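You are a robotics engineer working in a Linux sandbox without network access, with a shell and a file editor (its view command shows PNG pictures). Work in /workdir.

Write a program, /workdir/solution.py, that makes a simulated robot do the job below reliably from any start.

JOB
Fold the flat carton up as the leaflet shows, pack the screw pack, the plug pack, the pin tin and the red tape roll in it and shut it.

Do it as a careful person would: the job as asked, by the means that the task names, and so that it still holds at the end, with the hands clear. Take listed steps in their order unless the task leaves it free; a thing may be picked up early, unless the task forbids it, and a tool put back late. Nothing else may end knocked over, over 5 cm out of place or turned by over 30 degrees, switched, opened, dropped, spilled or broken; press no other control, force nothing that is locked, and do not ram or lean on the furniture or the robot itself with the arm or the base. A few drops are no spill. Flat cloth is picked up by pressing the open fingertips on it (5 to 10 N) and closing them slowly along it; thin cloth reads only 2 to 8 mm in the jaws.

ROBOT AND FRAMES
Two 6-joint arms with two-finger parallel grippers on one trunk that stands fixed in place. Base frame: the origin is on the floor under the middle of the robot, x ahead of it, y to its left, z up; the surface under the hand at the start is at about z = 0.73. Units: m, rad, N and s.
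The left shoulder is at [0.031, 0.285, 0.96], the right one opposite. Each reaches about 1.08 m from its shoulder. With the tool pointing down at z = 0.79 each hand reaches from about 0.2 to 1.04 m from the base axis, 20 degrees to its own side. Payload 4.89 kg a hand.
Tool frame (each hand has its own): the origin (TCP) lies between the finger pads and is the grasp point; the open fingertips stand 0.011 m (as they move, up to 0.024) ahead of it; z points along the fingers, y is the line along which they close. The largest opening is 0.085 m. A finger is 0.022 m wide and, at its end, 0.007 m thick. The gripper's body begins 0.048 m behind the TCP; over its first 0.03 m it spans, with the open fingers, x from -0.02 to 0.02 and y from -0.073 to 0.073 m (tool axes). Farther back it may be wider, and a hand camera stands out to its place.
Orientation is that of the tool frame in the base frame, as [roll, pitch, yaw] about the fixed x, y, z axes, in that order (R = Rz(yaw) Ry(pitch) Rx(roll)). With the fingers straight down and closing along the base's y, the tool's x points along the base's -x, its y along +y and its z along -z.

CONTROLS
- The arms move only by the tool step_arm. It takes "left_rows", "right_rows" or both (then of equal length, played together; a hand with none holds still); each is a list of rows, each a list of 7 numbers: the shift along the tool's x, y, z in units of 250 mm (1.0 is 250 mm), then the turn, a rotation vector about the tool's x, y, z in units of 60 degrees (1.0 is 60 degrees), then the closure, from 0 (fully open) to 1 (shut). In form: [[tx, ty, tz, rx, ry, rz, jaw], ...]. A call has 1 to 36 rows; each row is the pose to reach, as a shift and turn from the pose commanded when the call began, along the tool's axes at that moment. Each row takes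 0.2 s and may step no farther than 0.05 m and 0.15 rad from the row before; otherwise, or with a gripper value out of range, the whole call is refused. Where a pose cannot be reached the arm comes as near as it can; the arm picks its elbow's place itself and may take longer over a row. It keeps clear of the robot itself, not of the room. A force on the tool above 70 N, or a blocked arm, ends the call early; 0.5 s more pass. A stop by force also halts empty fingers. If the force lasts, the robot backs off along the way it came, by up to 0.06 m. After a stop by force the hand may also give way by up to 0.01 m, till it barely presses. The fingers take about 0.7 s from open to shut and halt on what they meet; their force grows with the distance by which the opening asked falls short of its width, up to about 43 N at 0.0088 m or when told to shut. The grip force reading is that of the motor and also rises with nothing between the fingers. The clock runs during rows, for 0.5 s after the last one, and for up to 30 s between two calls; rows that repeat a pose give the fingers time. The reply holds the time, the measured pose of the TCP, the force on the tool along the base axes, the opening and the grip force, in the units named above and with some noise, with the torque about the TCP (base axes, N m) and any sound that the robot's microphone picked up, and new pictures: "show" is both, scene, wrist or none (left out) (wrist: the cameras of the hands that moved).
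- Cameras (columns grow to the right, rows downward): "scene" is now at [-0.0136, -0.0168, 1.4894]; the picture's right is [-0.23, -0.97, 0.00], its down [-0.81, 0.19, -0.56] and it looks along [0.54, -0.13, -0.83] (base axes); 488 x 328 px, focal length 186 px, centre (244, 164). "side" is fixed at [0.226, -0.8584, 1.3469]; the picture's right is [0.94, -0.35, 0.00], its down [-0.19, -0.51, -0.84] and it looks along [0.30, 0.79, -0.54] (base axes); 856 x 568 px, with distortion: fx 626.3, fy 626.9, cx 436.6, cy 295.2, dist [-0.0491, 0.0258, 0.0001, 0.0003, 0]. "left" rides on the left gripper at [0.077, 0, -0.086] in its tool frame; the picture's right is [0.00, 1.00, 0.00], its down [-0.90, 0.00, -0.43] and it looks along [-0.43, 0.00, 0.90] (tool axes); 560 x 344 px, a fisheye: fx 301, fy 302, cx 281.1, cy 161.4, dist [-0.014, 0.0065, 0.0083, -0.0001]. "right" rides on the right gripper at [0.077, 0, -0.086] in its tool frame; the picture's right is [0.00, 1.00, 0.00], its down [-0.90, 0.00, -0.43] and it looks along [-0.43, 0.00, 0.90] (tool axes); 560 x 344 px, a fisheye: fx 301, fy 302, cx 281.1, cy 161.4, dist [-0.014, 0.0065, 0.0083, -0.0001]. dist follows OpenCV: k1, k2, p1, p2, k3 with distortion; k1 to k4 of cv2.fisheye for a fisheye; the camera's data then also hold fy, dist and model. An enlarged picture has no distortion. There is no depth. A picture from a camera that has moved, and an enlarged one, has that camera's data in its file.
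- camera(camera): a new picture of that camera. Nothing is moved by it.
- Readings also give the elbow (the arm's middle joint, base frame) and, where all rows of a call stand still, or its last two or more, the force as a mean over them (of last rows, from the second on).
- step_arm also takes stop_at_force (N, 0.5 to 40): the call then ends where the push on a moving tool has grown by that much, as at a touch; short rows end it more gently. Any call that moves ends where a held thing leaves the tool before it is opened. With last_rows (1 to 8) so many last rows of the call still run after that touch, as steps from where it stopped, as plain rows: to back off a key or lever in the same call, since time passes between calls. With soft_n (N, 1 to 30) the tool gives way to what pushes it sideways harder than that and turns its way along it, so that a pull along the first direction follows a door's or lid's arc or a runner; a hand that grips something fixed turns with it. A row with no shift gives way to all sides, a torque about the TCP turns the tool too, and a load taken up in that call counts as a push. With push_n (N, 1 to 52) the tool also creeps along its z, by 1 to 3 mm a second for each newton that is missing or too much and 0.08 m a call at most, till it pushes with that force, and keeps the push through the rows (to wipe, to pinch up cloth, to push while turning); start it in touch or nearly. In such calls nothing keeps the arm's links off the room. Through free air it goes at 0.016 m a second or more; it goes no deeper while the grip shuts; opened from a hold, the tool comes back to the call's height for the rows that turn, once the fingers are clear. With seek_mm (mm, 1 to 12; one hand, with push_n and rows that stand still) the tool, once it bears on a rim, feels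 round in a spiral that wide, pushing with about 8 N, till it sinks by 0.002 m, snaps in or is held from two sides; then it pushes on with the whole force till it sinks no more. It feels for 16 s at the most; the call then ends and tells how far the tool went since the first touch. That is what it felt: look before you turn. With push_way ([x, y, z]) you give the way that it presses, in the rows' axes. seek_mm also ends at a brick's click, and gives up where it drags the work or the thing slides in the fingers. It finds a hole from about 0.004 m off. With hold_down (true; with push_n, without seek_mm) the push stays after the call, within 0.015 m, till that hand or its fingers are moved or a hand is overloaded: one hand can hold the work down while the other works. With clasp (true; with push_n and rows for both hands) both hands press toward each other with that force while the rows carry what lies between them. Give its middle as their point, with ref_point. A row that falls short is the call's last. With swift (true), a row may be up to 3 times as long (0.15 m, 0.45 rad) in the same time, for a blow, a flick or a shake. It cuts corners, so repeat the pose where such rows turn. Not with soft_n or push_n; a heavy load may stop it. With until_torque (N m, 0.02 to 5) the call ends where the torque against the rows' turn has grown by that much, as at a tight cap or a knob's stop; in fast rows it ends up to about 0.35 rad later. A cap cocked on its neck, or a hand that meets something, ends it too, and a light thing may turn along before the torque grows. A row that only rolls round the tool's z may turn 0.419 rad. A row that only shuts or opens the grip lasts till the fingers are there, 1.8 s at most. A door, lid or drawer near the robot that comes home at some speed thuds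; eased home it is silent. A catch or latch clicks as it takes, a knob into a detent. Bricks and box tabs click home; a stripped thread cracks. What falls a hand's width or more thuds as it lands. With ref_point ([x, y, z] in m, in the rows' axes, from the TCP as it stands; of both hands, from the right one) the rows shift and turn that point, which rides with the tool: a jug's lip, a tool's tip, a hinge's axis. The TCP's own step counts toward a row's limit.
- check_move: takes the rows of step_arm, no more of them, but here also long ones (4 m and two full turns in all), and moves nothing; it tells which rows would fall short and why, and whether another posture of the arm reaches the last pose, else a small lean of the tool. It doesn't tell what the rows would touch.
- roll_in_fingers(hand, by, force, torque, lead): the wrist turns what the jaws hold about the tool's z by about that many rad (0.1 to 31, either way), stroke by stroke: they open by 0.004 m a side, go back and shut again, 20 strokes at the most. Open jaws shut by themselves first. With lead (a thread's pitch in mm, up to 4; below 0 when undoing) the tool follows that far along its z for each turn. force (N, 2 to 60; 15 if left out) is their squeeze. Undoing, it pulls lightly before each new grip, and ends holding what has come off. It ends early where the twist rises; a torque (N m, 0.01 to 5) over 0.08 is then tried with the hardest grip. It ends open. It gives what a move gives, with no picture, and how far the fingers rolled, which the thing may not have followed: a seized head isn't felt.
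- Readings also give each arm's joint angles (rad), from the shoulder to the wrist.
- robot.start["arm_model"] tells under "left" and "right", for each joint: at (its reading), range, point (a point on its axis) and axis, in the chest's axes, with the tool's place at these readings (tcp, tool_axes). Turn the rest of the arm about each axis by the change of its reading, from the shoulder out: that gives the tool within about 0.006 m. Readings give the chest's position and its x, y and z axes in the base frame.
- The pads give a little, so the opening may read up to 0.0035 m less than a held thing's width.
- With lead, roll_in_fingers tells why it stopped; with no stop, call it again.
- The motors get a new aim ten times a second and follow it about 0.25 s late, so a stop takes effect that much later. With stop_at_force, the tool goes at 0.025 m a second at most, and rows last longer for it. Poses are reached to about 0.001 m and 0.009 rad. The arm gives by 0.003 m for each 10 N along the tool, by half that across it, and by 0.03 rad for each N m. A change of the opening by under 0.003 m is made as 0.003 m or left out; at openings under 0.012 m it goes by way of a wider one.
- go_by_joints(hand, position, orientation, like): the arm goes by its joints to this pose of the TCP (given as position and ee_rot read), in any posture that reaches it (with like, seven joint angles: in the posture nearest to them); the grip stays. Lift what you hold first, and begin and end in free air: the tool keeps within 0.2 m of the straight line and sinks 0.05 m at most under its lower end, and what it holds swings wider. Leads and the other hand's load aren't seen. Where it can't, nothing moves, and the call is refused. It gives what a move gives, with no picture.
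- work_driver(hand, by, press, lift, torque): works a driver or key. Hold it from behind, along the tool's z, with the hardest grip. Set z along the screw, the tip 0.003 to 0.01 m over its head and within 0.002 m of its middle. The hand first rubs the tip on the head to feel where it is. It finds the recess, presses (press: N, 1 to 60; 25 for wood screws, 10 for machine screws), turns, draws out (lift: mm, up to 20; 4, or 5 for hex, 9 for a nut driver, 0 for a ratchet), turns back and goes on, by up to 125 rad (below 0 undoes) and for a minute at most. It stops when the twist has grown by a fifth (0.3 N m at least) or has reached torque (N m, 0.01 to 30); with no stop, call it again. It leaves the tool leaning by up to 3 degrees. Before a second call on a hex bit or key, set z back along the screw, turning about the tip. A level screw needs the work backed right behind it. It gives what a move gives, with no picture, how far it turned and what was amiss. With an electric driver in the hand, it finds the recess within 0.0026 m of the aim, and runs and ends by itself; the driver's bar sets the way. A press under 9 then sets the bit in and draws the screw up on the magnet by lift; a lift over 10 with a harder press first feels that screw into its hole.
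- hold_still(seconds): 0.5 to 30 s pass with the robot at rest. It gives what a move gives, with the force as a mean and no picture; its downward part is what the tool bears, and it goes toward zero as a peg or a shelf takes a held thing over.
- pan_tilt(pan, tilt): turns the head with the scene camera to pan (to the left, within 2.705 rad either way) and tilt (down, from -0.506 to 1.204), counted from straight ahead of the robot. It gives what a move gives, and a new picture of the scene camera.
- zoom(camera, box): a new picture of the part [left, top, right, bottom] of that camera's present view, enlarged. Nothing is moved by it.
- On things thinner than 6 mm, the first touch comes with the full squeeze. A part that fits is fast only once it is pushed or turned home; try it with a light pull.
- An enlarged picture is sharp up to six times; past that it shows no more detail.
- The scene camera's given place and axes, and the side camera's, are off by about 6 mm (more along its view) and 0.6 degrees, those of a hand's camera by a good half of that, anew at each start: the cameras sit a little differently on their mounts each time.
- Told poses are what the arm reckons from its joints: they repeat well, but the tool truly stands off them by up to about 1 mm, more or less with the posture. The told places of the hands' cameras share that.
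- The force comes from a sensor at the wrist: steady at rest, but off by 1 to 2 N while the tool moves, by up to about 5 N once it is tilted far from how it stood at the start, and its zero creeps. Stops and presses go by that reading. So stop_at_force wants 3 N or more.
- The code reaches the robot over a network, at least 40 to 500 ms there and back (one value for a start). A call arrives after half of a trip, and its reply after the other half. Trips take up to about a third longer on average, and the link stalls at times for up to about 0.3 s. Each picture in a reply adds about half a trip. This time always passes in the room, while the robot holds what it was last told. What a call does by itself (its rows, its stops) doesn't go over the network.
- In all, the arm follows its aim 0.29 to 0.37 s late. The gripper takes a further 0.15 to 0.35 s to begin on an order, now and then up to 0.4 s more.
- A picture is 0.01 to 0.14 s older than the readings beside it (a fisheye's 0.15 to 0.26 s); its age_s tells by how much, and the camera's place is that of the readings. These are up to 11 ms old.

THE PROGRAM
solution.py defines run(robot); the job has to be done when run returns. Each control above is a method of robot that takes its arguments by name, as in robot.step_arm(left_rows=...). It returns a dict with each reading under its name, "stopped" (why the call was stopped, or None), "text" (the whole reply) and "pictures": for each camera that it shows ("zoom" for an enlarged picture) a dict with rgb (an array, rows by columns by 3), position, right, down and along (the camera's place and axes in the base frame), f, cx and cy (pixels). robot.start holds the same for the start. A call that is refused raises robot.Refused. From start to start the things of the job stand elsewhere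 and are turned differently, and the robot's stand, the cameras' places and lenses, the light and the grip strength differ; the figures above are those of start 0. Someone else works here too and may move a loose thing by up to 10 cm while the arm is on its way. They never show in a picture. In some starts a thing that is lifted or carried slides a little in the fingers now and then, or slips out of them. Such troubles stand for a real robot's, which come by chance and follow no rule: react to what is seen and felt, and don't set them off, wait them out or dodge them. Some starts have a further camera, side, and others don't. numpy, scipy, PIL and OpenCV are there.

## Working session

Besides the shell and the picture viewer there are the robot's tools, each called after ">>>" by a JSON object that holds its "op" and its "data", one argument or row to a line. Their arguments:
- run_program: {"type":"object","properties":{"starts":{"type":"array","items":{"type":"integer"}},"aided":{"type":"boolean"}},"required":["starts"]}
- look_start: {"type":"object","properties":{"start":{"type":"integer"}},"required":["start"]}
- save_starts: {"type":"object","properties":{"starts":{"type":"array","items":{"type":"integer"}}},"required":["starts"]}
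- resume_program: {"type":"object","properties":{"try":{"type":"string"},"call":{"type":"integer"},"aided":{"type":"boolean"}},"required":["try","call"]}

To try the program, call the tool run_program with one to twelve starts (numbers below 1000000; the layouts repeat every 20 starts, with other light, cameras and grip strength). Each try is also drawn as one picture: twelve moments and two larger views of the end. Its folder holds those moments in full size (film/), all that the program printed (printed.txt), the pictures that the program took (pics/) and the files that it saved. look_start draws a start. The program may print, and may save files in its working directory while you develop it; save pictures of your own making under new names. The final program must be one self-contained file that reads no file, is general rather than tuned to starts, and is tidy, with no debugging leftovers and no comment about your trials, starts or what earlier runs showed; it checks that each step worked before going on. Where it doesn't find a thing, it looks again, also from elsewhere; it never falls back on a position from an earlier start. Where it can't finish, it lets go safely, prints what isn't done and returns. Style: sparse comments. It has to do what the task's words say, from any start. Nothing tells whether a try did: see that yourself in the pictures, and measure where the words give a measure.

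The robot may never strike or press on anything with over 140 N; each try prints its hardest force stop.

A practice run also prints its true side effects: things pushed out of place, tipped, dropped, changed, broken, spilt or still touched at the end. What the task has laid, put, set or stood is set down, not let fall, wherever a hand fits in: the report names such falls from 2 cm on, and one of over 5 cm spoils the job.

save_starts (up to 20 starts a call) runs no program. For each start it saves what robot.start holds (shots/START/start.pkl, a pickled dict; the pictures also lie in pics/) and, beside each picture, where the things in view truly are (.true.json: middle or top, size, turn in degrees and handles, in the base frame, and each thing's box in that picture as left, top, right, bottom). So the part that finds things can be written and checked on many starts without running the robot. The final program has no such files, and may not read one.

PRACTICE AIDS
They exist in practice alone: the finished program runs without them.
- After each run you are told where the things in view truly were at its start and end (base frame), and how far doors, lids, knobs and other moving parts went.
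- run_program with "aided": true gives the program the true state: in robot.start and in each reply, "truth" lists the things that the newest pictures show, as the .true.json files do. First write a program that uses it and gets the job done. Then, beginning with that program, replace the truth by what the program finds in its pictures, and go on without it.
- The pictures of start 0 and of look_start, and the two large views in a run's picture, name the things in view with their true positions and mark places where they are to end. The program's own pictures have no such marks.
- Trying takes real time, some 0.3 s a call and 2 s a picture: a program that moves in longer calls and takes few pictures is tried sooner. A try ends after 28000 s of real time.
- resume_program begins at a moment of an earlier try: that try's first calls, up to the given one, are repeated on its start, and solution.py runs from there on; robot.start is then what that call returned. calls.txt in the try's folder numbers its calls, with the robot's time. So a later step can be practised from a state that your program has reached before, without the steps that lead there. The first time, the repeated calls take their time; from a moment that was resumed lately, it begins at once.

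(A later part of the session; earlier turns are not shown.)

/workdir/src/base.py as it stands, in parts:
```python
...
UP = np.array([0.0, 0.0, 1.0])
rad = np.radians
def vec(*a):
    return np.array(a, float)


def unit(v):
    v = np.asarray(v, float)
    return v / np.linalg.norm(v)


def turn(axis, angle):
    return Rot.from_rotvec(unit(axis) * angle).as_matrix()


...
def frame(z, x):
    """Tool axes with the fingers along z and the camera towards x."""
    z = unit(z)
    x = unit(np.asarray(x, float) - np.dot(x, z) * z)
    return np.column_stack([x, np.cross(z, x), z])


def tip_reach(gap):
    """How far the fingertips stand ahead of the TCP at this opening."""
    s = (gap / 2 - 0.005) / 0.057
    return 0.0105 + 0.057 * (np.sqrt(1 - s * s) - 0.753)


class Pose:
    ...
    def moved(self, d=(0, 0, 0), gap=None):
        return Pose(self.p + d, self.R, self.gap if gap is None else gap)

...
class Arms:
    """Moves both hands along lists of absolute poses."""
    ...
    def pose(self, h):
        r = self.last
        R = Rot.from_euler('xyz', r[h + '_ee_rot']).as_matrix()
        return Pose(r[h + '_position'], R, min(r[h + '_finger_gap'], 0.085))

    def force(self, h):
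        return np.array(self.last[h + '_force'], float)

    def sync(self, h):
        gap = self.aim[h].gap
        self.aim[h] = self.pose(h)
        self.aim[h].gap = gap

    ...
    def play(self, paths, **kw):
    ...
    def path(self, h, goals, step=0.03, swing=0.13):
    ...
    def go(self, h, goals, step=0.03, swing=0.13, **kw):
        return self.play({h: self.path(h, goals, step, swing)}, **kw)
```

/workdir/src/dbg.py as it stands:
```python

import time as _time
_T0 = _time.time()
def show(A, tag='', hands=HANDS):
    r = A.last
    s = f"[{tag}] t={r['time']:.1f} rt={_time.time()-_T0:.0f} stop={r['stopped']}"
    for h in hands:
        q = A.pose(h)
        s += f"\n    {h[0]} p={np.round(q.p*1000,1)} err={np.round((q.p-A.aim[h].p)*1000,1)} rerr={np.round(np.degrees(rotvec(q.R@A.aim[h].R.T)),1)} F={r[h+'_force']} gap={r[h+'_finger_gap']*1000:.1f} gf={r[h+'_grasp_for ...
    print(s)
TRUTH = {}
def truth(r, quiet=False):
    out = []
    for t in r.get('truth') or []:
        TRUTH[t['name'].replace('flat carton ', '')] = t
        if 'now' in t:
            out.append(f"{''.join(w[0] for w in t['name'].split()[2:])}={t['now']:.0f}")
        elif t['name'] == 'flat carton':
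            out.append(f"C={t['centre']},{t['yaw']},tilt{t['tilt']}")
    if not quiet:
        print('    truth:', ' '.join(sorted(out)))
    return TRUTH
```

>>> {"op": "run_program", "data": {
  "starts": [0],
  "aided": true
}}

```text
start 0: the program ran to its end; ended at 25 s after 21 calls; force stops 0; side effects: none; picture: runs/003_start0/film.png
truly, at the start (base frame, m): flat carton middle [0.435, -0.019, 0.743], turned 179.0 degrees; screw pack middle [0.62, 0.257, 0.749], turned -106.0 degrees; flat carton inside top [0.435, -0.021, 0.745], turned 179.0 degrees; plug pack middle [0.53, 0.293, 0.752], turned -166.0 degrees; pin tin middle [0.56, -0.468, 0.751], turned -23.0 degrees; red tape roll middle [0.435, -0.402, 0.751], turned -80.0 degrees; flat carton inner wall middle [0.438, 0.142, 0.743], turned to 0.0 degrees (shut 90.0, open 0.0); flat carton left front ear middle [0.549, 0.084, 0.743], turned to -0.0 degrees (shut 90.0, open 0.0); flat carton wall top middle [0.438, 0.114, 0.743], turned to 0.0 degrees (shut 90.0, open 0.0); flat carton left lid wing middle [0.532, -0.227, 0.743], turned to 0.0 degrees (shut 90.0, open 0.0); flat carton front wall middle [0.437, 0.085, 0.743], turned to -0.0 degrees (shut 90.0, open 0.0); flat carton left side middle [0.547, -0.021, 0.743], turned to 0.0 degrees (shut 90.0, open 0.0); flat carton lid flap middle [0.429, -0.317, 0.743], turned to 0.0 degrees (shut 90.0, open 0.0); flat carton leaflet middle [0.75, -0.027, 0.863], turned -88.0 degrees; flat carton right front ear middle [0.326, 0.088, 0.743], turned to -0.0 degrees (shut 90.0, open 0.0); flat carton left back ear middle [0.544, -0.125, 0.743], turned to 0.0 degrees (shut 90.0, open 0.0)
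truly, at the end (base frame, m): flat carton middle [0.435, -0.019, 0.743], turned 179.0 degrees; screw pack middle [0.62, 0.257, 0.749], turned -106.0 degrees; flat carton inside top [0.435, -0.021, 0.745], turned 179.0 degrees; plug pack middle [0.53, 0.293, 0.752], turned -166.0 degrees; pin tin middle [0.56, -0.468, 0.751], turned -23.0 degrees; red tape roll middle [0.435, -0.402, 0.751], turned -80.0 degrees; flat carton board middle [0.444, -0.091, 0.736], turned -91.0 degrees; flat carton front wall middle [0.437, 0.085, 0.743], turned to -0.0 degrees (shut 90.0, open 0.0); flat carton back wall middle [0.433, -0.123, 0.744], turned to 0.0 degrees (shut 90.0, open 0.0); flat carton right side middle [0.323, -0.017, 0.744], turned to 0.0 degrees (shut 90.0, open 0.0); flat carton left side middle [0.547, -0.021, 0.744], turned to 0.0 degrees (shut 90.0, open 0.0); flat carton wall top middle [0.438, 0.114, 0.743], turned to -0.0 degrees (shut 90.0, open 0.0); flat carton right back ear middle [0.321, -0.12, 0.744], turned to 0.0 degrees (shut 90.0, open 0.0); flat carton left back ear middle [0.544, -0.125, 0.744], turned to 0.0 degrees (shut 90.0, open 0.0); flat carton right front ear middle [0.326, 0.088, 0.744], turned to -0.0 degrees (shut 90.0, open 0.0); flat carton left front ear middle [0.549, 0.084, 0.744], turned to -0.0 degrees (shut 90.0, open 0.0)
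truly, parts that move: flat carton inner wall turns from 90 (shut) to 0 (open) degrees: 0 at the start, 0 to 0 on the way, 0 at the end; flat carton left front ear turns from 90 (shut) to 0 (open) degrees: -0 at the start, -0 to -0 on the way, -0 at the end; flat carton wall top turns from 90 (shut) to 0 (open) degrees: 0 at the start, 0 to 0 on the way, -0 at the end; flat carton left lid wing turns from 90 (shut) to 0 (open) degrees: 0 at the start, 0 to 0 on the way, 0 at the end; flat carton front wall turns from 90 (shut) to 0 (open) degrees: -0 at the start, -0 to -0 on the way, -0 at the end; flat carton left side turns from 90 (shut) to 0 (open) degrees: 0 at the start, 0 to 0 on the way, 0 at the end; flat carton lid flap turns from 90 (shut) to 0 (open) degrees: 0 at the start, 0 to 0 on the way, 0 at the end; flat carton right front ear turns from 90 (shut) to 0 (open) degrees: -0 at the start, -0 to -0 on the way, -0 at the end
 ls=0 rbe=0 rlw=0 rs=0
[ 0.0013 -0.0015 -1.    ]
[above] t=12.4 rt=10 stop=None
    l p=[435.9 -18.8 790.2] err=[0.9 0.2 0.2] rerr=[ 0.1 -0.  -0. ] F=[0.0, -0.6, -0.7] gap=0.0 gf=34.6
[touch] t=14.3 rt=11 stop=stopped in row 2 (left hand): the force on the tool changed by as much as was asked; the commanded pose now lies on the row's line, as far along as the tool got
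    l p=[434.6 -18.7 769.5] err=[0. 0. 0.] rerr=[0. 0. 0.] F=[0.2, 0.1, 1.4] gap=0.0 gf=33.3
time: 14.3
left_position: [0.4346, -0.0187, 0.7695]
left_ee_rot: [3.14, 0.0, 3.141]
left_force: [0.2, 0.1, 1.4]
left_ft_torque: [-0.01, 0.02, 0.02]
left_finger_gap: 0.0
left_grasp_force: 33.3
left_joint angles: [0.63, 0.55, 0.0, 1.936, 2.484, 1.573, 0.63]
left_elbow: [0.2351, 0.2831, 1.322]
right_position: [0.4999, -0.5001, 1.0499]
right_ee_rot: [-3.14, 0.0, -3.14]
right_force: [-0.1, 0.2, -0.3]
right_ft_torque: [-0.03, 0.0, -0.01]
right_finger_gap: 0.0851
right_grasp_force: 0.1
right_joint angles: [-0.483, -0.131, 0.0, 1.932, 1.801, 1.573, -0.485]
right_elbow: [0.0139, -0.3879, 1.3811]
left joints allow a turn about the tool's z of: [3.665, -2.443]
chest position: [-0.0, 0.0, 0.96]
chest axes: [[1.0, 0.0, 0.0], [0.0, 1.0, 0.0], [0.0, 0.0, 1.0]]
head pan, tilt: [-0.229, 0.977]
stopped in row 2 (left hand): the force on the tool changed by as much as was asked; the commanded pose now lies on the row's line, as far along as the tool got
[deeper] t=15.3 rt=13 stop=None
    l p=[434.5 -18.7 769.5] err=[-0.1  0.   1. ] rerr=[0. 0. 0.] F=[-0.2, 0.4, 3.0] gap=0.0 gf=32.8
[deeper] t=16.3 rt=14 stop=None
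    l p=[434.5 -18.7 769.4] err=[-0.1  0.   1.9] rerr=[0. 0. 0.] F=[-0.6, 0.8, 5.3] gap=0.0 gf=33.1
[deeper] t=17.2 rt=15 stop=None
    l p=[434.5 -18.7 769.4] err=[-0.1  0.   2.9] rerr=[0. 0. 0.] F=[-1.1, 1.6, 7.9] gap=0.0 gf=33.0
[above] t=18.5 rt=17 stop=None
    l p=[434.8 -18.9 789.7] err=[-0.2  0.1 -0.3] rerr=[ 0.1 -0.  -0. ] F=[-0.1, 0.0, -0.5] gap=0.0 gf=34.2
[above] t=20.3 rt=18 stop=None
    l p=[435.2 -19.2 789.7] err=[ 0.2 -0.2 -0.3] rerr=[ 0.1 -0.  -0. ] F=[-0.2, 0.1, -0.5] gap=85.1 gf=0.1
[touch] t=22.7 rt=19 stop=stopped in row 2 (left hand): the force on the tool changed by as much as was asked; the commanded pose now lies on the row's line, as far along as the tool got
    l p=[434.9 -19.1 756.3] err=[0. 0. 0.] rerr=[0. 0. 0.] F=[0.0, 0.4, 1.9] gap=85.1 gf=0.1
[above] t=24.6 rt=22 stop=None
    l p=[434.5 -19.2 850.7] err=[-0.5 -0.2  0.7] rerr=[ 0. -0. -0.] F=[0.1, -0.5, -0.5] gap=85.1 gf=0.1
```

```bash
cd /workdir; ls runs/003_start0/pics; head -30 runs/003_start0/printed.txt; cat > vis.py <<'EOF'
import json, numpy as np, cv2
from PIL import Image
def load(path):
    d=json.load(open(path.replace('.png','.json')))
    d={k:(np.array(v) if isinstance(v,list) else v) for k,v in d.items()}
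    d['rgb']=np.array(Image.open(path).convert('RGB'))
    return d
def project(pic,P):
    P=np.asarray(P,float)
    M=np.array([pic['right'],pic['down'],pic['along']])
    q=(P-pic['position'])@M.T
    x,y=q[...,0]/q[...,2],q[...,1]/q[...,2]
    m=pic.get('model')
    if m=='fisheye':
        r=np.hypot(x,y)+1e-12; t=np.arctan(r); k=pic['dist']
        s=t*(1+k[0]*t**2+k[1]*t**4+k[2]*t**6+k[3]*t**8)/r
        x,y=x*s,y*s
    elif m=='radial':
        k=pic['dist']; r2=x*x+y*y; s=1+k[0]*r2+k[1]*r2*r2
        x,y=x*s,y*s
    return np.stack([pic['cx']+pic['f']*x,pic['cy']+pic.get('fy',pic['f'])*y],-1)
def mont(paths,out,cols=2,scale=1):
    ims=[Image.open(p).convert('RGB') for p in paths]
    w=max(i.width for i in ims); h=max(i.height for i in ims)
    W=Image.new('RGB',(w*cols,h*((len(ims)+cols-1)//cols)))
    for k,i in enumerate(ims): W.paste(i,((k%cols)*w,(k//cols)*h))
    if scale!=1: W=W.resize((int(W.width*scale),int(W.height*scale)),Image.LANCZOS)
    W.save(out)
EOF
python3 - <<'EOF'
from vis import *
import glob
mont([f'runs/003_start0/pics/00{i}_{n}.png' for i,n in [(1,'left'),(2,'zoom'),(3,'left'),(4,'zoom'),(5,'left'),(6,'zoom')]],'pics/m.png')
EOF
```

```text
000_left.json
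000_left.png
000_right.json
000_right.png
000_scene.json
000_scene.png
000_side.json
000_side.png
003_left.json
003_left.png
004_zoom.json
004_zoom.png
007_left.json
007_left.png
008_zoom.json
008_zoom.png
010_left.json
010_left.png
011_zoom.json
011_zoom.png
018_zoom.json
018_zoom.png
024_zoom.json
024_zoom.png
    truth: C=[0.435, -0.019, 0.743],179.0,tilt0 fw=-0 iw=0 lbe=0 lf=0 lfe=-0 llw=0 ls=0 rfe=-0 wt=0
[park] t=2.5 rt=1 stop=None
    l p=[ 528.9  183.1 1062.9] err=[0. 0. 0.] rerr=[0. 0. 0.] F=[0.1, -0.1, 0.2] gap=85.1 gf=0.0
    r p=[ 499.4 -500.7 1049.9] err=[-0.6 -0.7 -0.1] rerr=[ 0.  -0.1  0.1] F=[-0.2, -0.1, -0.1] gap=85.1 gf=0.1
[look] t=4.7 rt=2 stop=None
    l p=[467.6  99.6 884.6] err=[ 0.1 -0.4  0.4] rerr=[-0.1 -0.1 -0.2] F=[2.4, -2.1, -0.4] gap=85.1 gf=0.1
    truth: C=[0.435, -0.019, 0.743],179.0,tilt0 bw=-0 fw=-0 iw=0 lbe=0 lfe=-0 ls=0 rfe=-0 rs=0 wt=0
[ 0.0012 -0.0022 -1.    ]
[look] t=7.0 rt=5 stop=None
    l p=[467.5 -50.2 884.3] err=[ 0.  -0.2  0.1] rerr=[-0.  -0.  -0.2] F=[1.9, -1.3, 0.1] gap=85.1 gf=0.0
    truth: C=[0.435, -0.019, 0.743],179.0,tilt0 bw=-0 fw=-0 l=0 lbe=0 lfe=-0 ls=0 rbe=0 rs=0 wt=0
[ 0.0015 -0.0017 -1.    ]
[look] t=9.5 rt=7 stop=None
    l p=[ 467.3 -220.2  884.3] err=[-0.2 -0.2  0.1] rerr=[-0.  -0.1 -0.2] F=[2.3, -1.9, -0.3] gap=85.1 gf=0.1
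    truth: C=[0.435, -0.019, 0.743],179.0,tilt0 bw=-0 l=0 lbe=0 lf=0 llw=0 ls=0 rbe=0 rlw=0 rs=0
[ 0.0013 -0.0015 -1.    ]
[above] t=12.4 rt=10 stop=None
    l p=[435.9 -18.8 790.2] err=[0.9 0.2 0.2] rerr=[ 0.1 -0.  -0. ] F=[0.0, -0.6, -0.7] gap=0.0 gf=34.6
[touch] t=14.3 rt=11 stop=stopped in row 2 (left hand): the force on the tool changed by as much as was asked; the commanded pose now lies on the row's line, as far along as the tool got
    l p=[434.6 -18.7 769.5] err=[0. 0. 0.] rerr=[0. 0. 0.] F=[0.2, 0.1, 1.4] gap=0.0 gf=33.3
time: 14.3
left_position: [0.4346, -0.0187, 0.7695]
left_ee_rot: [3.14, 0.0, 3.141]
left_force: [0.2, 0.1, 1.4]
left_ft_torque: [-0.01, 0.02, 0.02]
left_finger_gap: 0.0
left_grasp_force: 33.3
left_joint angles: [0.63, 0.55, 0.0, 1.936, 2.484, 1.573, 0.63]
left_elbow: [0.2351, 0.2831, 1.322]
right_position: [0.4999, -0.5001, 1.0499]Traceback (most recent call last):
  File "<stdin>", line 3, in <module>
  File "/workdir/vis.py", line 23, in mont
    ims=[Image.open(p).convert('RGB') for p in paths]
         ~~~~~~~~~~^^^
    fp = builtins.open(filename, "rb")
FileNotFoundError: [Errno 2] No such file or directory: 'runs/003_start0/pics/001_left.png'
```

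View /workdir/pics/m.png

```text
The path /workdir/pics/m.png does not exist. Please provide a valid path.
```

```bash
cd /workdir; python3 - <<'EOF'
from vis import *
import glob
mont(sorted(glob.glob('runs/003_start0/pics/*.png'))[4:10],'pics/m.png')
# rectify
yaw=np.radians(179.0); c=np.array([0.435,-0.019,0.745])
ex=np.array([np.cos(yaw),np.sin(yaw),0]); ey=np.array([-np.sin(yaw),np.cos(yaw),0])
S=0.00033
v=np.arange(-0.2,0.335,S); u=np.arange(-0.15,0.15,S)
V,U=np.meshgrid(v,u)
P=c+U[...,None]*ex+V[...,None]*ey
out=np.zeros(P.shape,np.uint8)
for n,(a,b) in zip(['003','007','010'],[(-1,-0.045),(-0.045,0.115),(0.115,1)]):
    pic=load(f'runs/003_start0/pics/{n}_left.png')
    uv=project(pic,P).astype(np.float32)-0.5
    im=cv2.remap(pic['rgb'],uv[...,0],uv[...,1],cv2.INTER_CUBIC)
    m=(V>a)&(V<=b); out[m]=im[m]
Image.fromarray(out).save('pics/rect.png')
EOF
```

```text
(no output)
```

View /workdir/pics/m.png

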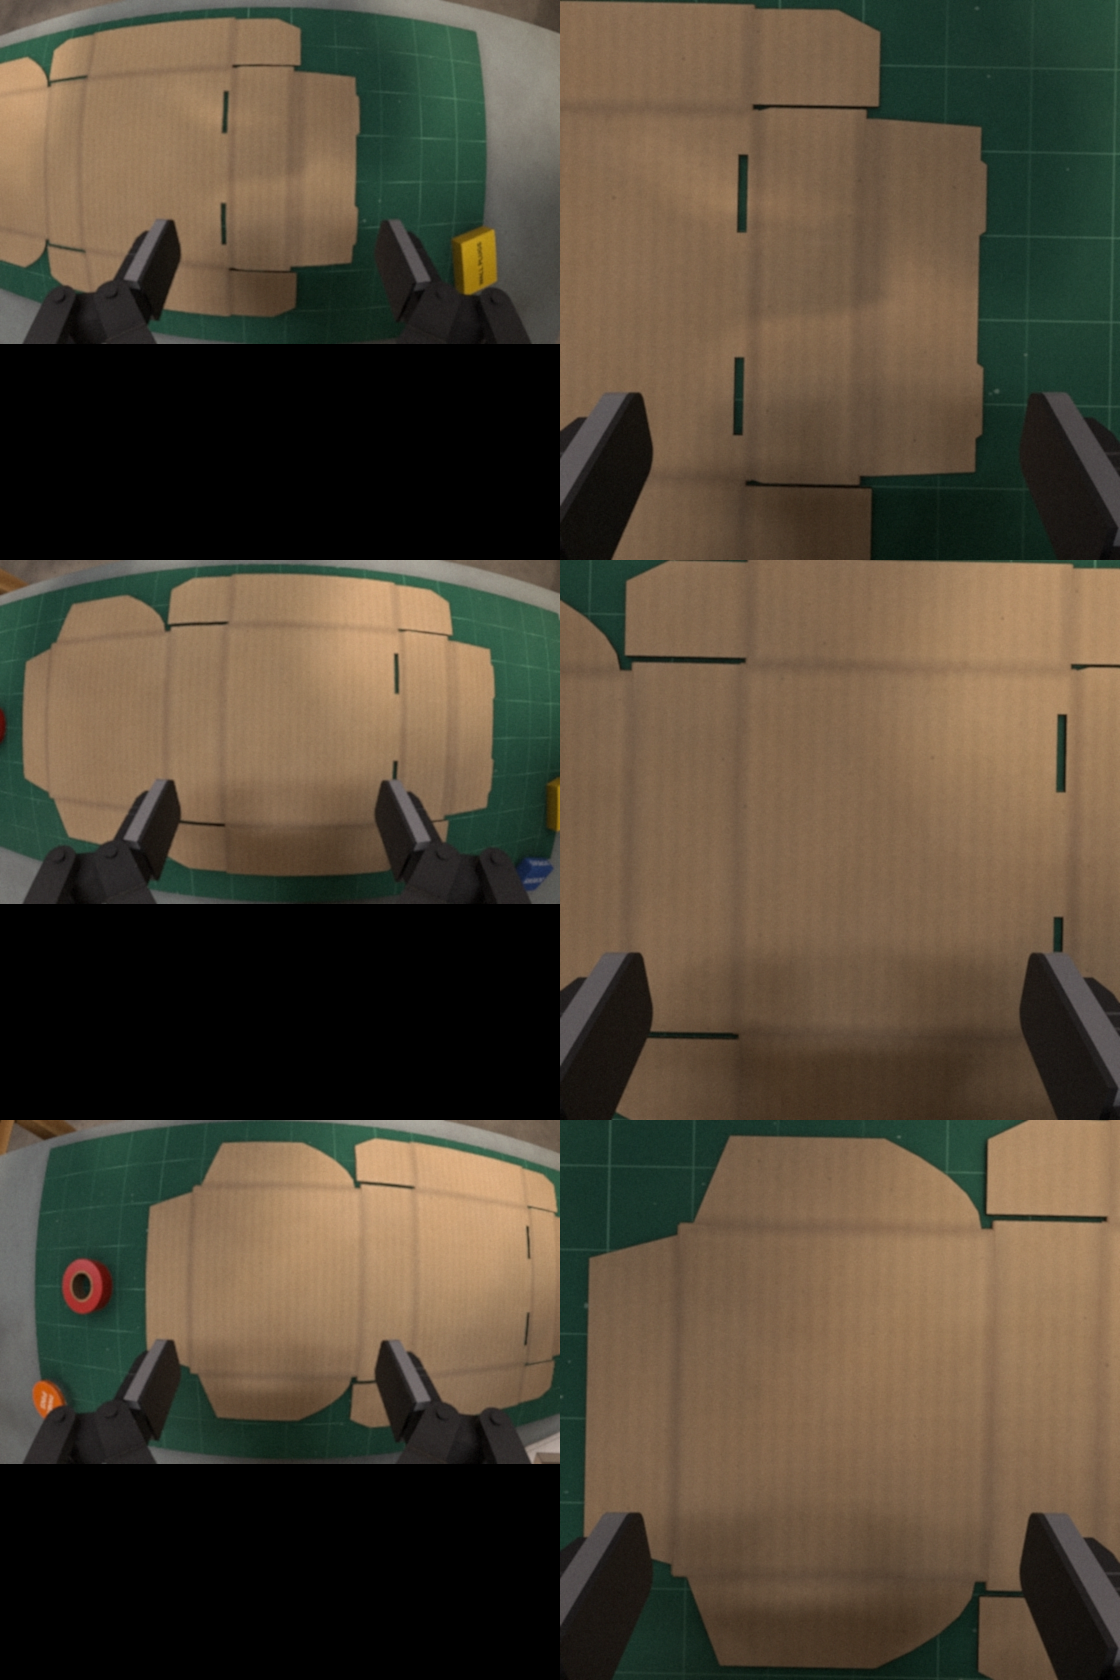

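View /workdir/pics/rect.png

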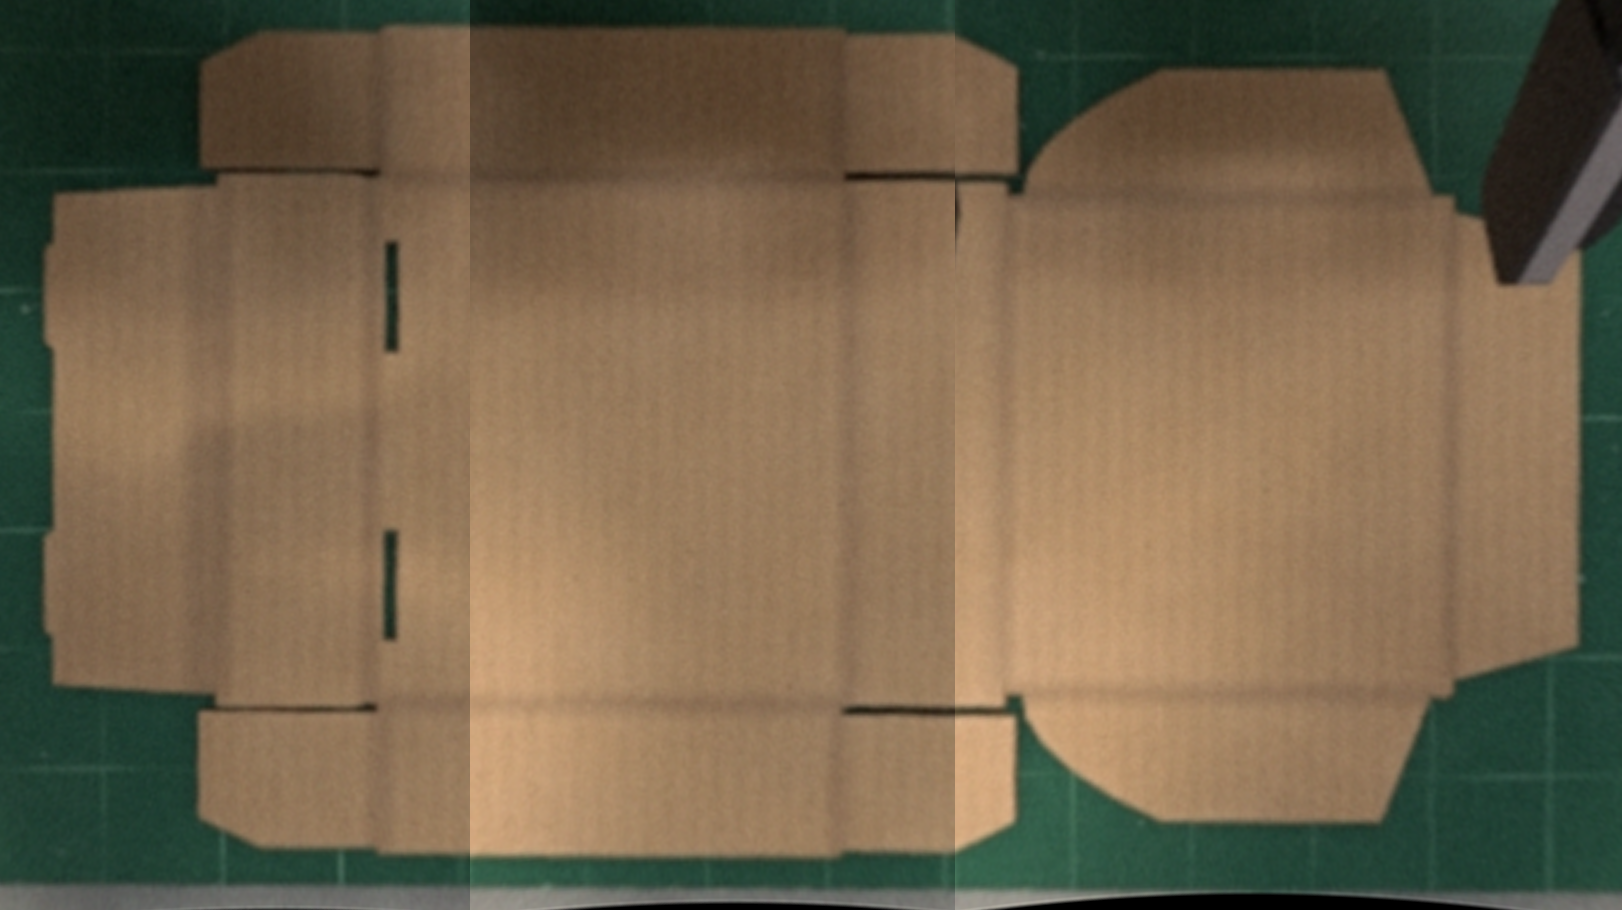

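```bash
cd /workdir
cat > exp.py <<'EOF'
def run(robot):
    A = Arms(robot)
    T = truth(robot.start)
    c = np.array(T['flat carton']['centre']); c[2]=0.7435
    C = turn(UP, rad(T['flat carton']['yaw']))
    X, Y = C[:,0], C[:,1]
    def snap(box=[250,200,490,400]):
        truth(robot.zoom(camera='side', box=box))
    def tipq(tip, R, gap, f=0.0):
        return Pose(tip - R@vec(0, f*gap/2, tip_reach(gap)), R, gap)
    # hold
    Rh = frame(-UP*np.cos(rad(25)) + Y*np.sin(rad(25)), -Y)
    hp = c - 0.045*Y
    al = rad(8)
    d = X
    Rw = frame(-UP*np.cos(al) - d*np.sin(al), Y)
    f = np.sign(Rw[:,1]@d)
    gap=0.03
    w = c + 0.035*Y
    A.play({'left': A.path('left',[tipq(hp+0.12*UP,Rh,0), tipq(hp+0.02*UP,Rh,0)]),
            'right': A.path('right',[tipq(w+0.13*d+0.2*UP+0.1*Y,Rw,gap,f),tipq(w+0.13*d+0.012*UP,Rw,gap,f)])}); show(A,'above')
    A.sync('left'); A.sync('right')
    A.go('left', tipq(hp,Rh,0), stop_at_force=4); show(A,'touch',['left'])
    A.play({'left':[A.aim['left']]*8}, push_n=20, push_way=list(Rh.T@-UP), hold_down=True); show(A,'hold',['left']); print(A.last['text'].splitlines()[-1])
    A.go('right', tipq(w+0.13*d-0.003*UP,Rw,gap,f), stop_at_force=3); show(A,'touch',['right'])
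    q=A.pose('right'); tip=q.p+q.R@vec(0,f*gap/2,tip_reach(gap)); print('tip',(tip-c)@C*1000)
    z=tip[2]-0.0023-c[2]
    A.go('right', [tipq(w+0.13*d+0.006*UP,Rw,gap,f),tipq(w+0.143*d+0.006*UP,Rw,gap,f),tipq(w+0.143*d+z*UP,Rw,gap,f)], step=0.005); show(A,'beside',['right'])
    A.go('right', tipq(w+0.130*d+z*UP,Rw,gap,f), stop_at_force=4); show(A,'edge')
    q=A.pose('right'); tip=q.p+q.R@vec(0,f*gap/2,tip_reach(gap)); print('tip',(tip-c)@C*1000)
    snap()
    H = w+0.0865*d
    r = (tip-H)@d - 0.0012
    for a0,a1 in ((0,10),(10,25),(25,45)):
        A.play({'right':[tipq(H+r*(d*np.cos(a)+UP*np.sin(a))+z*UP,Rw,gap,f) for a in np.linspace(rad(a0),rad(a1),5)]+[tipq(H+r*(d*np.cos(rad(a1))+UP*np.sin(rad(a1)))+z*UP,Rw,gap,f)]*2}); show(A,'arc')
        snap()
    A.go('right', A.aim['right'].moved(0.02*d), step=0.005); show(A,'off')
    snap()
EOF
cat src/base.py src/dbg.py exp.py > solution.py
```

```text
(no output)
```

>>> {"op": "run_program", "data": {
  "starts": [0],
  "aided": true
}}

```text
start 0: the program ran to its end; ended at 24 s after 15 calls; force stops 0; side effects: flat box is still touched; picture: runs/004_start0/film.png
truly, at the start (base frame, m): flat carton middle [0.435, -0.019, 0.743], turned 179.0 degrees; screw pack middle [0.62, 0.257, 0.749], turned -106.0 degrees; flat carton inside top [0.435, -0.021, 0.745], turned 179.0 degrees; plug pack middle [0.53, 0.293, 0.752], turned -166.0 degrees; pin tin middle [0.56, -0.468, 0.751], turned -23.0 degrees; red tape roll middle [0.435, -0.402, 0.751], turned -80.0 degrees; flat carton inner wall middle [0.438, 0.142, 0.743], turned to 0.0 degrees (shut 90.0, open 0.0); flat carton left front ear middle [0.549, 0.084, 0.743], turned to -0.0 degrees (shut 90.0, open 0.0); flat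 carton wall top middle [0.438, 0.114, 0.743], turned to 0.0 degrees (shut 90.0, open 0.0); flat carton left lid wing middle [0.532, -0.227, 0.743], turned to 0.0 degrees (shut 90.0, open 0.0); flat carton front wall middle [0.437, 0.085, 0.743], turned to -0.0 degrees (shut 90.0, open 0.0); flat carton left side middle [0.547, -0.021, 0.743], turned to 0.0 degrees (shut 90.0, open 0.0); flat carton lid flap middle [0.429, -0.317, 0.743], turned to 0.0 degrees (shut 90.0, open 0.0); flat carton leaflet middle [0.75, -0.027, 0.863], turned -88.0 degrees; flat carton right front ear middle [0.326, 0.088, 0.743], turned to -0.0 degrees (shut 90.0, open 0.0); flat carton left back ear middle [0.544, -0.125, 0.743], turned to 0.0 degrees (shut 90.0, open 0.0)
truly, at the end (base frame, m): flat carton middle [0.436, -0.019, 0.743], turned 179.0 degrees; screw pack middle [0.62, 0.257, 0.749], turned -106.0 degrees; flat carton inside top [0.436, -0.021, 0.745], turned 179.0 degrees; plug pack middle [0.53, 0.293, 0.752], turned -166.0 degrees; pin tin middle [0.56, -0.468, 0.751], turned -23.0 degrees; red tape roll middle [0.435, -0.402, 0.751], turned -80.0 degrees; flat carton front wall middle [0.438, 0.085, 0.743], turned to 0.0 degrees (shut 90.0, open 0.0); flat carton right side middle [0.325, -0.017, 0.743], turned to 0.0 degrees (shut 90.0, open 0.0); flat carton wall top middle [0.438, 0.114, 0.743], turned to -0.0 degrees (shut 90.0, open 0.0); flat carton right back ear middle [0.323, -0.121, 0.744], turned to 0.1 degrees (shut 90.0, open 0.0); flat carton inner wall middle [0.439, 0.142, 0.743], turned to -0.0 degrees (shut 90.0, open 0.0); flat carton left front ear middle [0.549, 0.084, 0.744], turned to 0.0 degrees (shut 90.0, open 0.0); flat carton right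 front ear middle [0.326, 0.088, 0.744], turned to 0.1 degrees (shut 90.0, open 0.0); flat carton left side middle [0.548, -0.021, 0.743], turned to 0.0 degrees (shut 90.0, open 0.0); flat carton board middle [0.444, -0.091, 0.736], turned -91.0 degrees; flat carton back wall middle [0.435, -0.123, 0.743], turned to 0.0 degrees (shut 90.0, open 0.0)
truly, parts that move: flat carton inner wall turns from 90 (shut) to 0 (open) degrees: 0 at the start, 0 to 0 on the way, -0 at the end; flat carton left front ear turns from 90 (shut) to 0 (open) degrees: -0 at the start, -0 to -0 on the way, 0 at the end; flat carton wall top turns from 90 (shut) to 0 (open) degrees: 0 at the start, 0 to 0 on the way, -0 at the end; flat carton left lid wing turns from 90 (shut) to 0 (open) degrees: 0 at the start, 0 to 0 on the way, 0 at the end; flat carton front wall turns from 90 (shut) to 0 (open) degrees: -0 at the start, -0 to -0 on the way, 0 at the end; flat carton left side turns from 90 (shut) to 0 (open) degrees: 0 at the start, 0 to 0 on the way, 0 at the end; flat carton lid flap turns from 90 (shut) to 0 (open) degrees: 0 at the start, 0 to 0 on the way, 0 at the end; flat carton right front ear turns from 90 (shut) to 0 (open) degrees: -0 at the start, -0 to 0.1 on the way, 0.1 at the end
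p=[436.1  36.4 771.3] err=[-0.2  0.  -0.8] rerr=[-0.3 -0.1 -0.1] F=[-3.4, -0.8, 20.9] gap=0.0 gf=33.3
head pan, tilt: [-0.229, 0.977]
[touch] t=11.1 rt=9 stop=stopped in row 1 (right hand): the force on the tool changed by as much as was asked; the commanded pose now lies on the row's line, as far along as the tool got
    r p=[315.1 -52.1 770.8] err=[0. 0. 0.] rerr=[0. 0. 0.] F=[0.0, 0.7, 0.6] gap=30.4 gf=0.0
tip [130.86125831  35.13928405   1.74849015]
[beside] t=13.1 rt=11 stop=None
    r p=[303.4 -51.7 768.2] err=[ 0.4  0.  -0.3] rerr=[ 0.1 -0.1  0. ] F=[-0.1, -0.1, -0.3] gap=30.4 gf=0.1
[edge] t=14.5 rt=13 stop=stopped in row 1 (right hand): the force on the tool changed by as much as was asked; the commanded pose now lies on the row's line, as far along as the tool got
    l p=[437.   36.5 771.4] err=[ 0.7  0.1 -0.7] rerr=[-0.2 -0.2 -0. ] F=[-1.4, -1.0, 20.3] gap=0.0 gf=32.9
    r p=[310.6 -51.8 768.2] err=[0. 0. 0.] rerr=[0. 0. 0.] F=[-0.3, -0.4, -0.1] gap=30.4 gf=0.0
tip [135.36580866  34.91786557  -0.85150985]
    truth: C=[0.436, -0.019, 0.743],179.0,tilt0 bw=0 fw=0 iw=-0 lfe=0 ls=0 rbe=0 rfe=0 rs=0 wt=-0
[arc] t=16.9 rt=17 stop=None
    l p=[437.   36.5 771.4] err=[ 0.7  0.1 -0.7] rerr=[-0.2 -0.2 -0. ] F=[-1.5, -0.7, 20.8] gap=0.0 gf=32.8
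    r p=[312.  -51.6 776.7] err=[-0.5  0.3 -0.1] rerr=[ 0.1 -0.1  0. ] F=[-0.3, -0.2, -0.3] gap=30.4 gf=0.2
    truth: C=[0.436, -0.019, 0.743],179.0,tilt0 bw=0 fw=0 iw=-0 lfe=0 ls=0 rbe=0 rfe=0 rs=0 wt=-0
[arc] t=19.3 rt=21 stop=None
    l p=[437.1  36.5 771.4] err=[ 0.8  0.1 -0.7] rerr=[-0.2 -0.2 -0. ] F=[-1.3, -0.9, 20.8] gap=0.0 gf=32.7
    r p=[316.2 -51.6 788.3] err=[-0.1  0.3 -0.3] rerr=[ 0.1 -0.1  0. ] F=[-0.7, -0.6, -0.6] gap=30.4 gf=0.1
    truth: C=[0.436, -0.019, 0.743],179.0,tilt0 bw=0 fw=0 iw=-0 lfe=0 ls=0 rbe=0 rfe=0 rs=0 wt=-0
[arc] t=21.8 rt=25 stop=None
    l p=[437.1  36.4 771.4] err=[ 0.8  0.  -0.7] rerr=[-0.2 -0.2 -0. ] F=[-1.4, -0.9, 20.7] gap=0.0 gf=32.3
    r p=[325.3 -51.6 802.2] err=[-0.5  0.5 -0. ] rerr=[ 0.1 -0.1  0. ] F=[-0.7, -0.3, -0.6] gap=30.4 gf=0.0
    truth: C=[0.436, -0.019, 0.743],179.0,tilt0 bw=0 fw=0 iw=-0 lfe=0 ls=0 rbe=0 rfe=0 rs=0 wt=-0
[off] t=23.8 rt=28 stop=None
    l p=[437.1  36.4 771.4] err=[ 0.8  0.  -0.7] rerr=[-0.2 -0.2 -0. ] F=[-1.2, -0.8, 20.4] gap=0.0 gf=32.8
    r p=[305.9 -51.3 802.7] err=[0.1 0.4 0.5] rerr=[ 0.1 -0.1  0.1] F=[0.0, -0.3, 0.1] gap=30.4 gf=0.1
    truth: C=[0.436, -0.019, 0.743],179.0,tilt0 bw=0 fw=0 iw=-0 lfe=0 ls=0 rbe=0 rfe=0 rs=0 wt=-0
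```

```bash
cd /workdir; cat runs/004_start0/calls.txt | head -9; python3 - <<'EOF'
s=open('exp.py').read()
i=s.index("    snap()\n    H =")
s=s[:i]+'''    H = w+0.0865*d
    A.play({'right':[A.aim['right']]*5}, push_n=5, push_way=list(Rw.T@-d)); show(A,'push')
    print(A.last['text'].splitlines()[-1])
    q=A.pose('right'); tip=q.p+q.R@vec(0,f*gap/2,tip_reach(gap)); print('tip',(tip-c)@C*1000)
    r=0.05
    def arc(a): return r*(d*np.cos(a)+UP*np.sin(a))
    for a0,a1 in ((0,10),(10,25),(25,45)):
        A.sync('right'); a=A.aim['right']
        A.play({'right':[a.moved(arc(x)-arc(rad(a0))) for x in np.linspace(rad(a0),rad(a1),8)]}, push_n=5, push_way=list(Rw.T@-unit(arc(rad(a0+a1)/2)))); show(A,'arc')
        snap()
    A.sync('right')
    A.go('right', A.aim['right'].moved(0.02*d), step=0.005); show(A,'off')
    snap()
'''
open('exp.py','w').write(s)
EOF
cat src/base.py src/dbg.py exp.py > solution.py
```

```text
1 5.5 s step_arm
2 7.2 s step_arm
3 9.6 s step_arm
4 11.1 s step_arm
5 13.1 s step_arm
6 14.5 s step_arm
7 14.6 s zoom
8 16.9 s step_arm
9 17.1 s zoom
```

>>> {"op": "run_program", "data": {
  "starts": [0],
  "aided": true
}}

```text
start 0: the program ran to its end; ended at 26 s after 15 calls; force stops 0; side effects: flat box is still touched; picture: runs/005_start0/film.png
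truly, at the start (base frame, m): flat carton middle [0.435, -0.019, 0.743], turned 179.0 degrees; screw pack middle [0.62, 0.257, 0.749], turned -106.0 degrees; flat carton inside top [0.435, -0.021, 0.745], turned 179.0 degrees; plug pack middle [0.53, 0.293, 0.752], turned -166.0 degrees; pin tin middle [0.56, -0.468, 0.751], turned -23.0 degrees; red tape roll middle [0.435, -0.402, 0.751], turned -80.0 degrees; flat carton inner wall middle [0.438, 0.142, 0.743], turned to 0.0 degrees (shut 90.0, open 0.0); flat carton left front ear middle [0.549, 0.084, 0.743], turned to -0.0 degrees (shut 90.0, open 0.0); flat carton wall top middle [0.438, 0.114, 0.743], turned to 0.0 degrees (shut 90.0, open 0.0); flat carton left lid wing middle [0.532, -0.227, 0.743], turned to 0.0 degrees (shut 90.0, open 0.0); flat carton front wall middle [0.437, 0.085, 0.743], turned to -0.0 degrees (shut 90.0, open 0.0); flat carton left side middle [0.547, -0.021, 0.743], turned to 0.0 degrees (shut 90.0, open 0.0); flat carton lid flap middle [0.429, -0.317, 0.743], turned to 0.0 degrees (shut 90.0, open 0.0); flat carton leaflet middle [0.75, -0.027, 0.863], turned -88.0 degrees; flat carton right front ear middle [0.326, 0.088, 0.743], turned to -0.0 degrees (shut 90.0, open 0.0); flat carton left back ear middle [0.544, -0.125, 0.743], turned to 0.0 degrees (shut 90.0, open 0.0)
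truly, at the end (base frame, m): flat carton middle [0.436, -0.019, 0.743], turned 179.0 degrees; screw pack middle [0.62, 0.257, 0.749], turned -106.0 degrees; flat carton inside top [0.436, -0.021, 0.745], turned 179.0 degrees; plug pack middle [0.53, 0.293, 0.752], turned -166.0 degrees; pin tin middle [0.56, -0.468, 0.751], turned -23.0 degrees; red tape roll middle [0.435, -0.402, 0.751], turned -80.0 degrees; flat carton front wall middle [0.438, 0.085, 0.743], turned to 0.0 degrees (shut 90.0, open 0.0); flat carton right side middle [0.324, -0.017, 0.743], turned to 0.0 degrees (shut 90.0, open 0.0); flat carton wall top middle [0.438, 0.114, 0.743], turned to -0.0 degrees (shut 90.0, open 0.0); flat carton right back ear middle [0.322, -0.12, 0.744], turned to 0.1 degrees (shut 90.0, open 0.0); flat carton inner wall middle [0.439, 0.142, 0.744], turned to -0.0 degrees (shut 90.0, open 0.0); flat carton left front ear middle [0.549, 0.084, 0.743], turned to 0.0 degrees (shut 90.0, open 0.0); flat carton right front ear middle [0.326, 0.088, 0.744], turned to 0.1 degrees (shut 90.0, open 0.0); flat carton left side middle [0.547, -0.021, 0.743], turned to 0.0 degrees (shut 90.0, open 0.0); flat carton board middle [0.444, -0.091, 0.736], turned -91.0 degrees; flat carton back wall middle [0.433, -0.123, 0.743], turned to 0.0 degrees (shut 90.0, open 0.0)
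truly, parts that move: flat carton inner wall turns from 90 (shut) to 0 (open) degrees: 0 at the start, 0 to 0 on the way, -0 at the end; flat carton left front ear turns from 90 (shut) to 0 (open) degrees: -0 at the start, -0 to -0 on the way, 0 at the end; flat carton wall top turns from 90 (shut) to 0 (open) degrees: 0 at the start, 0 to 0 on the way, -0 at the end; flat carton left lid wing turns from 90 (shut) to 0 (open) degrees: 0 at the start, 0 to 0 on the way, 0 at the end; flat carton front wall turns from 90 (shut) to 0 (open) degrees: -0 at the start, -0 to -0 on the way, 0 at the end; flat carton left side turns from 90 (shut) to 0 (open) degrees: 0 at the start, 0 to 0 on the way, 0 at the end; flat carton lid flap turns from 90 (shut) to 0 (open) degrees: 0 at the start, 0 to 0 on the way, 0 at the end; flat carton right front ear turns from 90 (shut) to 0 (open) degrees: -0 at the start, -0 to 0.1 on the way, 0.1 at the end
he tool changed by as much as was asked; the commanded pose now lies on the row's line, as far along as the tool got
    r p=[315.3 -51.9 770.9] err=[0. 0. 0.] rerr=[0. 0. 0.] F=[0.2, 0.4, 1.0] gap=30.4 gf=0.1
tip [130.6646597   34.91270975   1.84849015]
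[beside] t=13.1 rt=12 stop=None
    r p=[303.4 -51.8 768.2] err=[ 0.4 -0.1 -0.4] rerr=[ 0.1 -0.1 -0.1] F=[0.1, -0.1, 0.1] gap=30.4 gf=0.2
[edge] t=14.5 rt=13 stop=stopped in row 1 (right hand): the force on the tool changed by as much as was asked; the commanded pose now lies on the row's line, as far along as the tool got
    l p=[436.4  36.6 771.5] err=[ 0.1  0.1 -0.5] rerr=[-0.3 -0.1 -0.1] F=[-2.9, -0.6, 20.9] gap=0.0 gf=33.4
    r p=[311.4 -52.  769.8] err=[0. 0. 0.] rerr=[0. 0. 0.] F=[0.6, 0.5, 2.3] gap=30.4 gf=0.0
tip [134.56196304  35.00654239   0.74864346]
[push] t=16.2 rt=16 stop=None
    l p=[436.5  36.6 771.5] err=[ 0.2  0.1 -0.5] rerr=[-0.3 -0.1 -0.1] F=[-2.5, -0.9, 20.5] gap=0.0 gf=32.9
    r p=[313.5 -51.9 770. ] err=[2.1 0.1 0.2] rerr=[-0.1  0.2  0.1] F=[-3.3, 0.6, 5.8] gap=30.7 gf=1.8
head pan, tilt: [-0.229, 0.977]
tip [132.56649908  34.94403821   0.99492307]
[arc] t=18.6 rt=19 stop=None
    l p=[436.6  36.5 771.5] err=[ 0.3  0.  -0.5] rerr=[-0.3 -0.1 -0.1] F=[-2.5, -0.9, 20.9] gap=0.0 gf=32.7
    r p=[320.2 -52.  776.1] err=[ 5.9 -0.1 -2.6] rerr=[-0.  -0.2 -0. ] F=[-0.8, -0.2, -0.7] gap=30.4 gf=0.1
    truth: C=[0.435, -0.019, 0.743],179.0,tilt0 bw=0 fw=0 iw=-0 lfe=0 ls=0 rbe=0 rfe=0 rs=0 wt=-0
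[arc] t=21.3 rt=23 stop=None
    l p=[436.6  36.5 771.5] err=[ 0.3  0.  -0.5] rerr=[-0.3 -0.1 -0.1] F=[-2.4, -0.9, 20.8] gap=0.0 gf=32.7
    r p=[331.9 -52.  785.9] err=[ 7.8  0.1 -2.6] rerr=[0. 0. 0.] F=[-0.3, -0.5, -0.2] gap=30.4 gf=0.0
    truth: C=[0.435, -0.019, 0.743],179.0,tilt0 bw=0 fw=0 iw=-0 lfe=0 ls=0 rbe=0 rfe=0 rs=0 wt=-0
[arc] t=23.9 rt=27 stop=None
    l p=[436.7  36.5 771.5] err=[ 0.4  0.  -0.5] rerr=[-0.3 -0.2 -0. ] F=[-2.5, -0.8, 20.9] gap=0.0 gf=33.2
    r p=[349.2 -52.7 795.4] err=[ 7.3 -0.5 -4.7] rerr=[0. 0. 0.] F=[-0.5, -0.5, -0.5] gap=30.4 gf=0.0
    truth: C=[0.436, -0.019, 0.743],179.0,tilt0 bw=0 fw=0 iw=-0 lfe=0 ls=0 rbe=0 rfe=0 rs=0 wt=-0
[off] t=25.8 rt=31 stop=None
    l p=[436.7  36.5 771.5] err=[ 0.4  0.  -0.5] rerr=[-0.3 -0.2 -0. ] F=[-2.1, -0.8, 20.8] gap=0.0 gf=33.6
    r p=[329.4 -52.  796. ] err=[0.2 0.4 0.6] rerr=[-0.  -0.1 -0. ] F=[-0.5, 0.1, -0.4] gap=30.4 gf=0.1
    truth: C=[0.436, -0.019, 0.743],179.0,tilt0 bw=0 fw=0 iw=-0 lfe=0 ls=0 rbe=0 rfe=0 rs=0 wt=-0
```

```bash
cd /workdir; cp exp.py exp_side1.py; cat > exp.py <<'EOF'
def run(robot):
    A = Arms(robot)
    def tipq(tip, R, gap, f=0.0):
        return Pose(tip - R@vec(0, f*gap/2, tip_reach(gap)), R, gap)
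    down = frame(-UP, (0,-1,0))
    # right hand looked at by left camera
    tp = vec(0.45,-0.1,0.95)
    Rl = frame((0,-np.cos(rad(25.5)),np.sin(rad(25.5))), (0,0,1))
    cam = tp + vec(0,0.17,0.02)
    A.play({'right':A.path('right',tipq(tp,down,0.03)), 'left':A.path('left',Pose(cam-Rl@vec(0.077,0,-0.086),Rl,0.085))}); show(A,'look')
    robot.camera(camera='left')
    robot.zoom(camera='left', box=[221,140,341,230])
    A.go('left', A.aim['left'].moved((0,0.25,0.1)))
    out=[]
    P = vec(0.435,-0.04,0.745)
    for ax,degs,gap in (((1,0,0),(0,5,10,20,30,45),0.03),((0,1,0),(-10,-20,-35),0.03),((1,0,0),(0,10,20,35),0.0)):
      for a in degs:
        R = down@turn(ax,rad(a))
        f = -np.sign(R[2,1]) if a and ax[0] else 1
        A.go('right', tipq(P+0.02*UP,R,gap,f), step=0.02); A.sync('right')
        A.go('right', tipq(P-0.003*UP,R,gap,f), stop_at_force=3)
        A.go('right', [A.aim['right'].moved((0,0,-0.0007))]*3)
        q=A.pose('right'); tip=q.p+q.R@vec(0,f*q.gap/2,tip_reach(q.gap))
        out.append(f"{ax} {a} gap{q.gap*1000:.1f} z={(tip[2]-0.745)*1000:.2f} F={A.force('right')}")
        A.go('right', tipq(P+0.02*UP,R,gap,f))
    print('\n'.join(out))
EOF
cat src/base.py src/dbg.py exp.py > solution.py
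```

```text
(no output)
```

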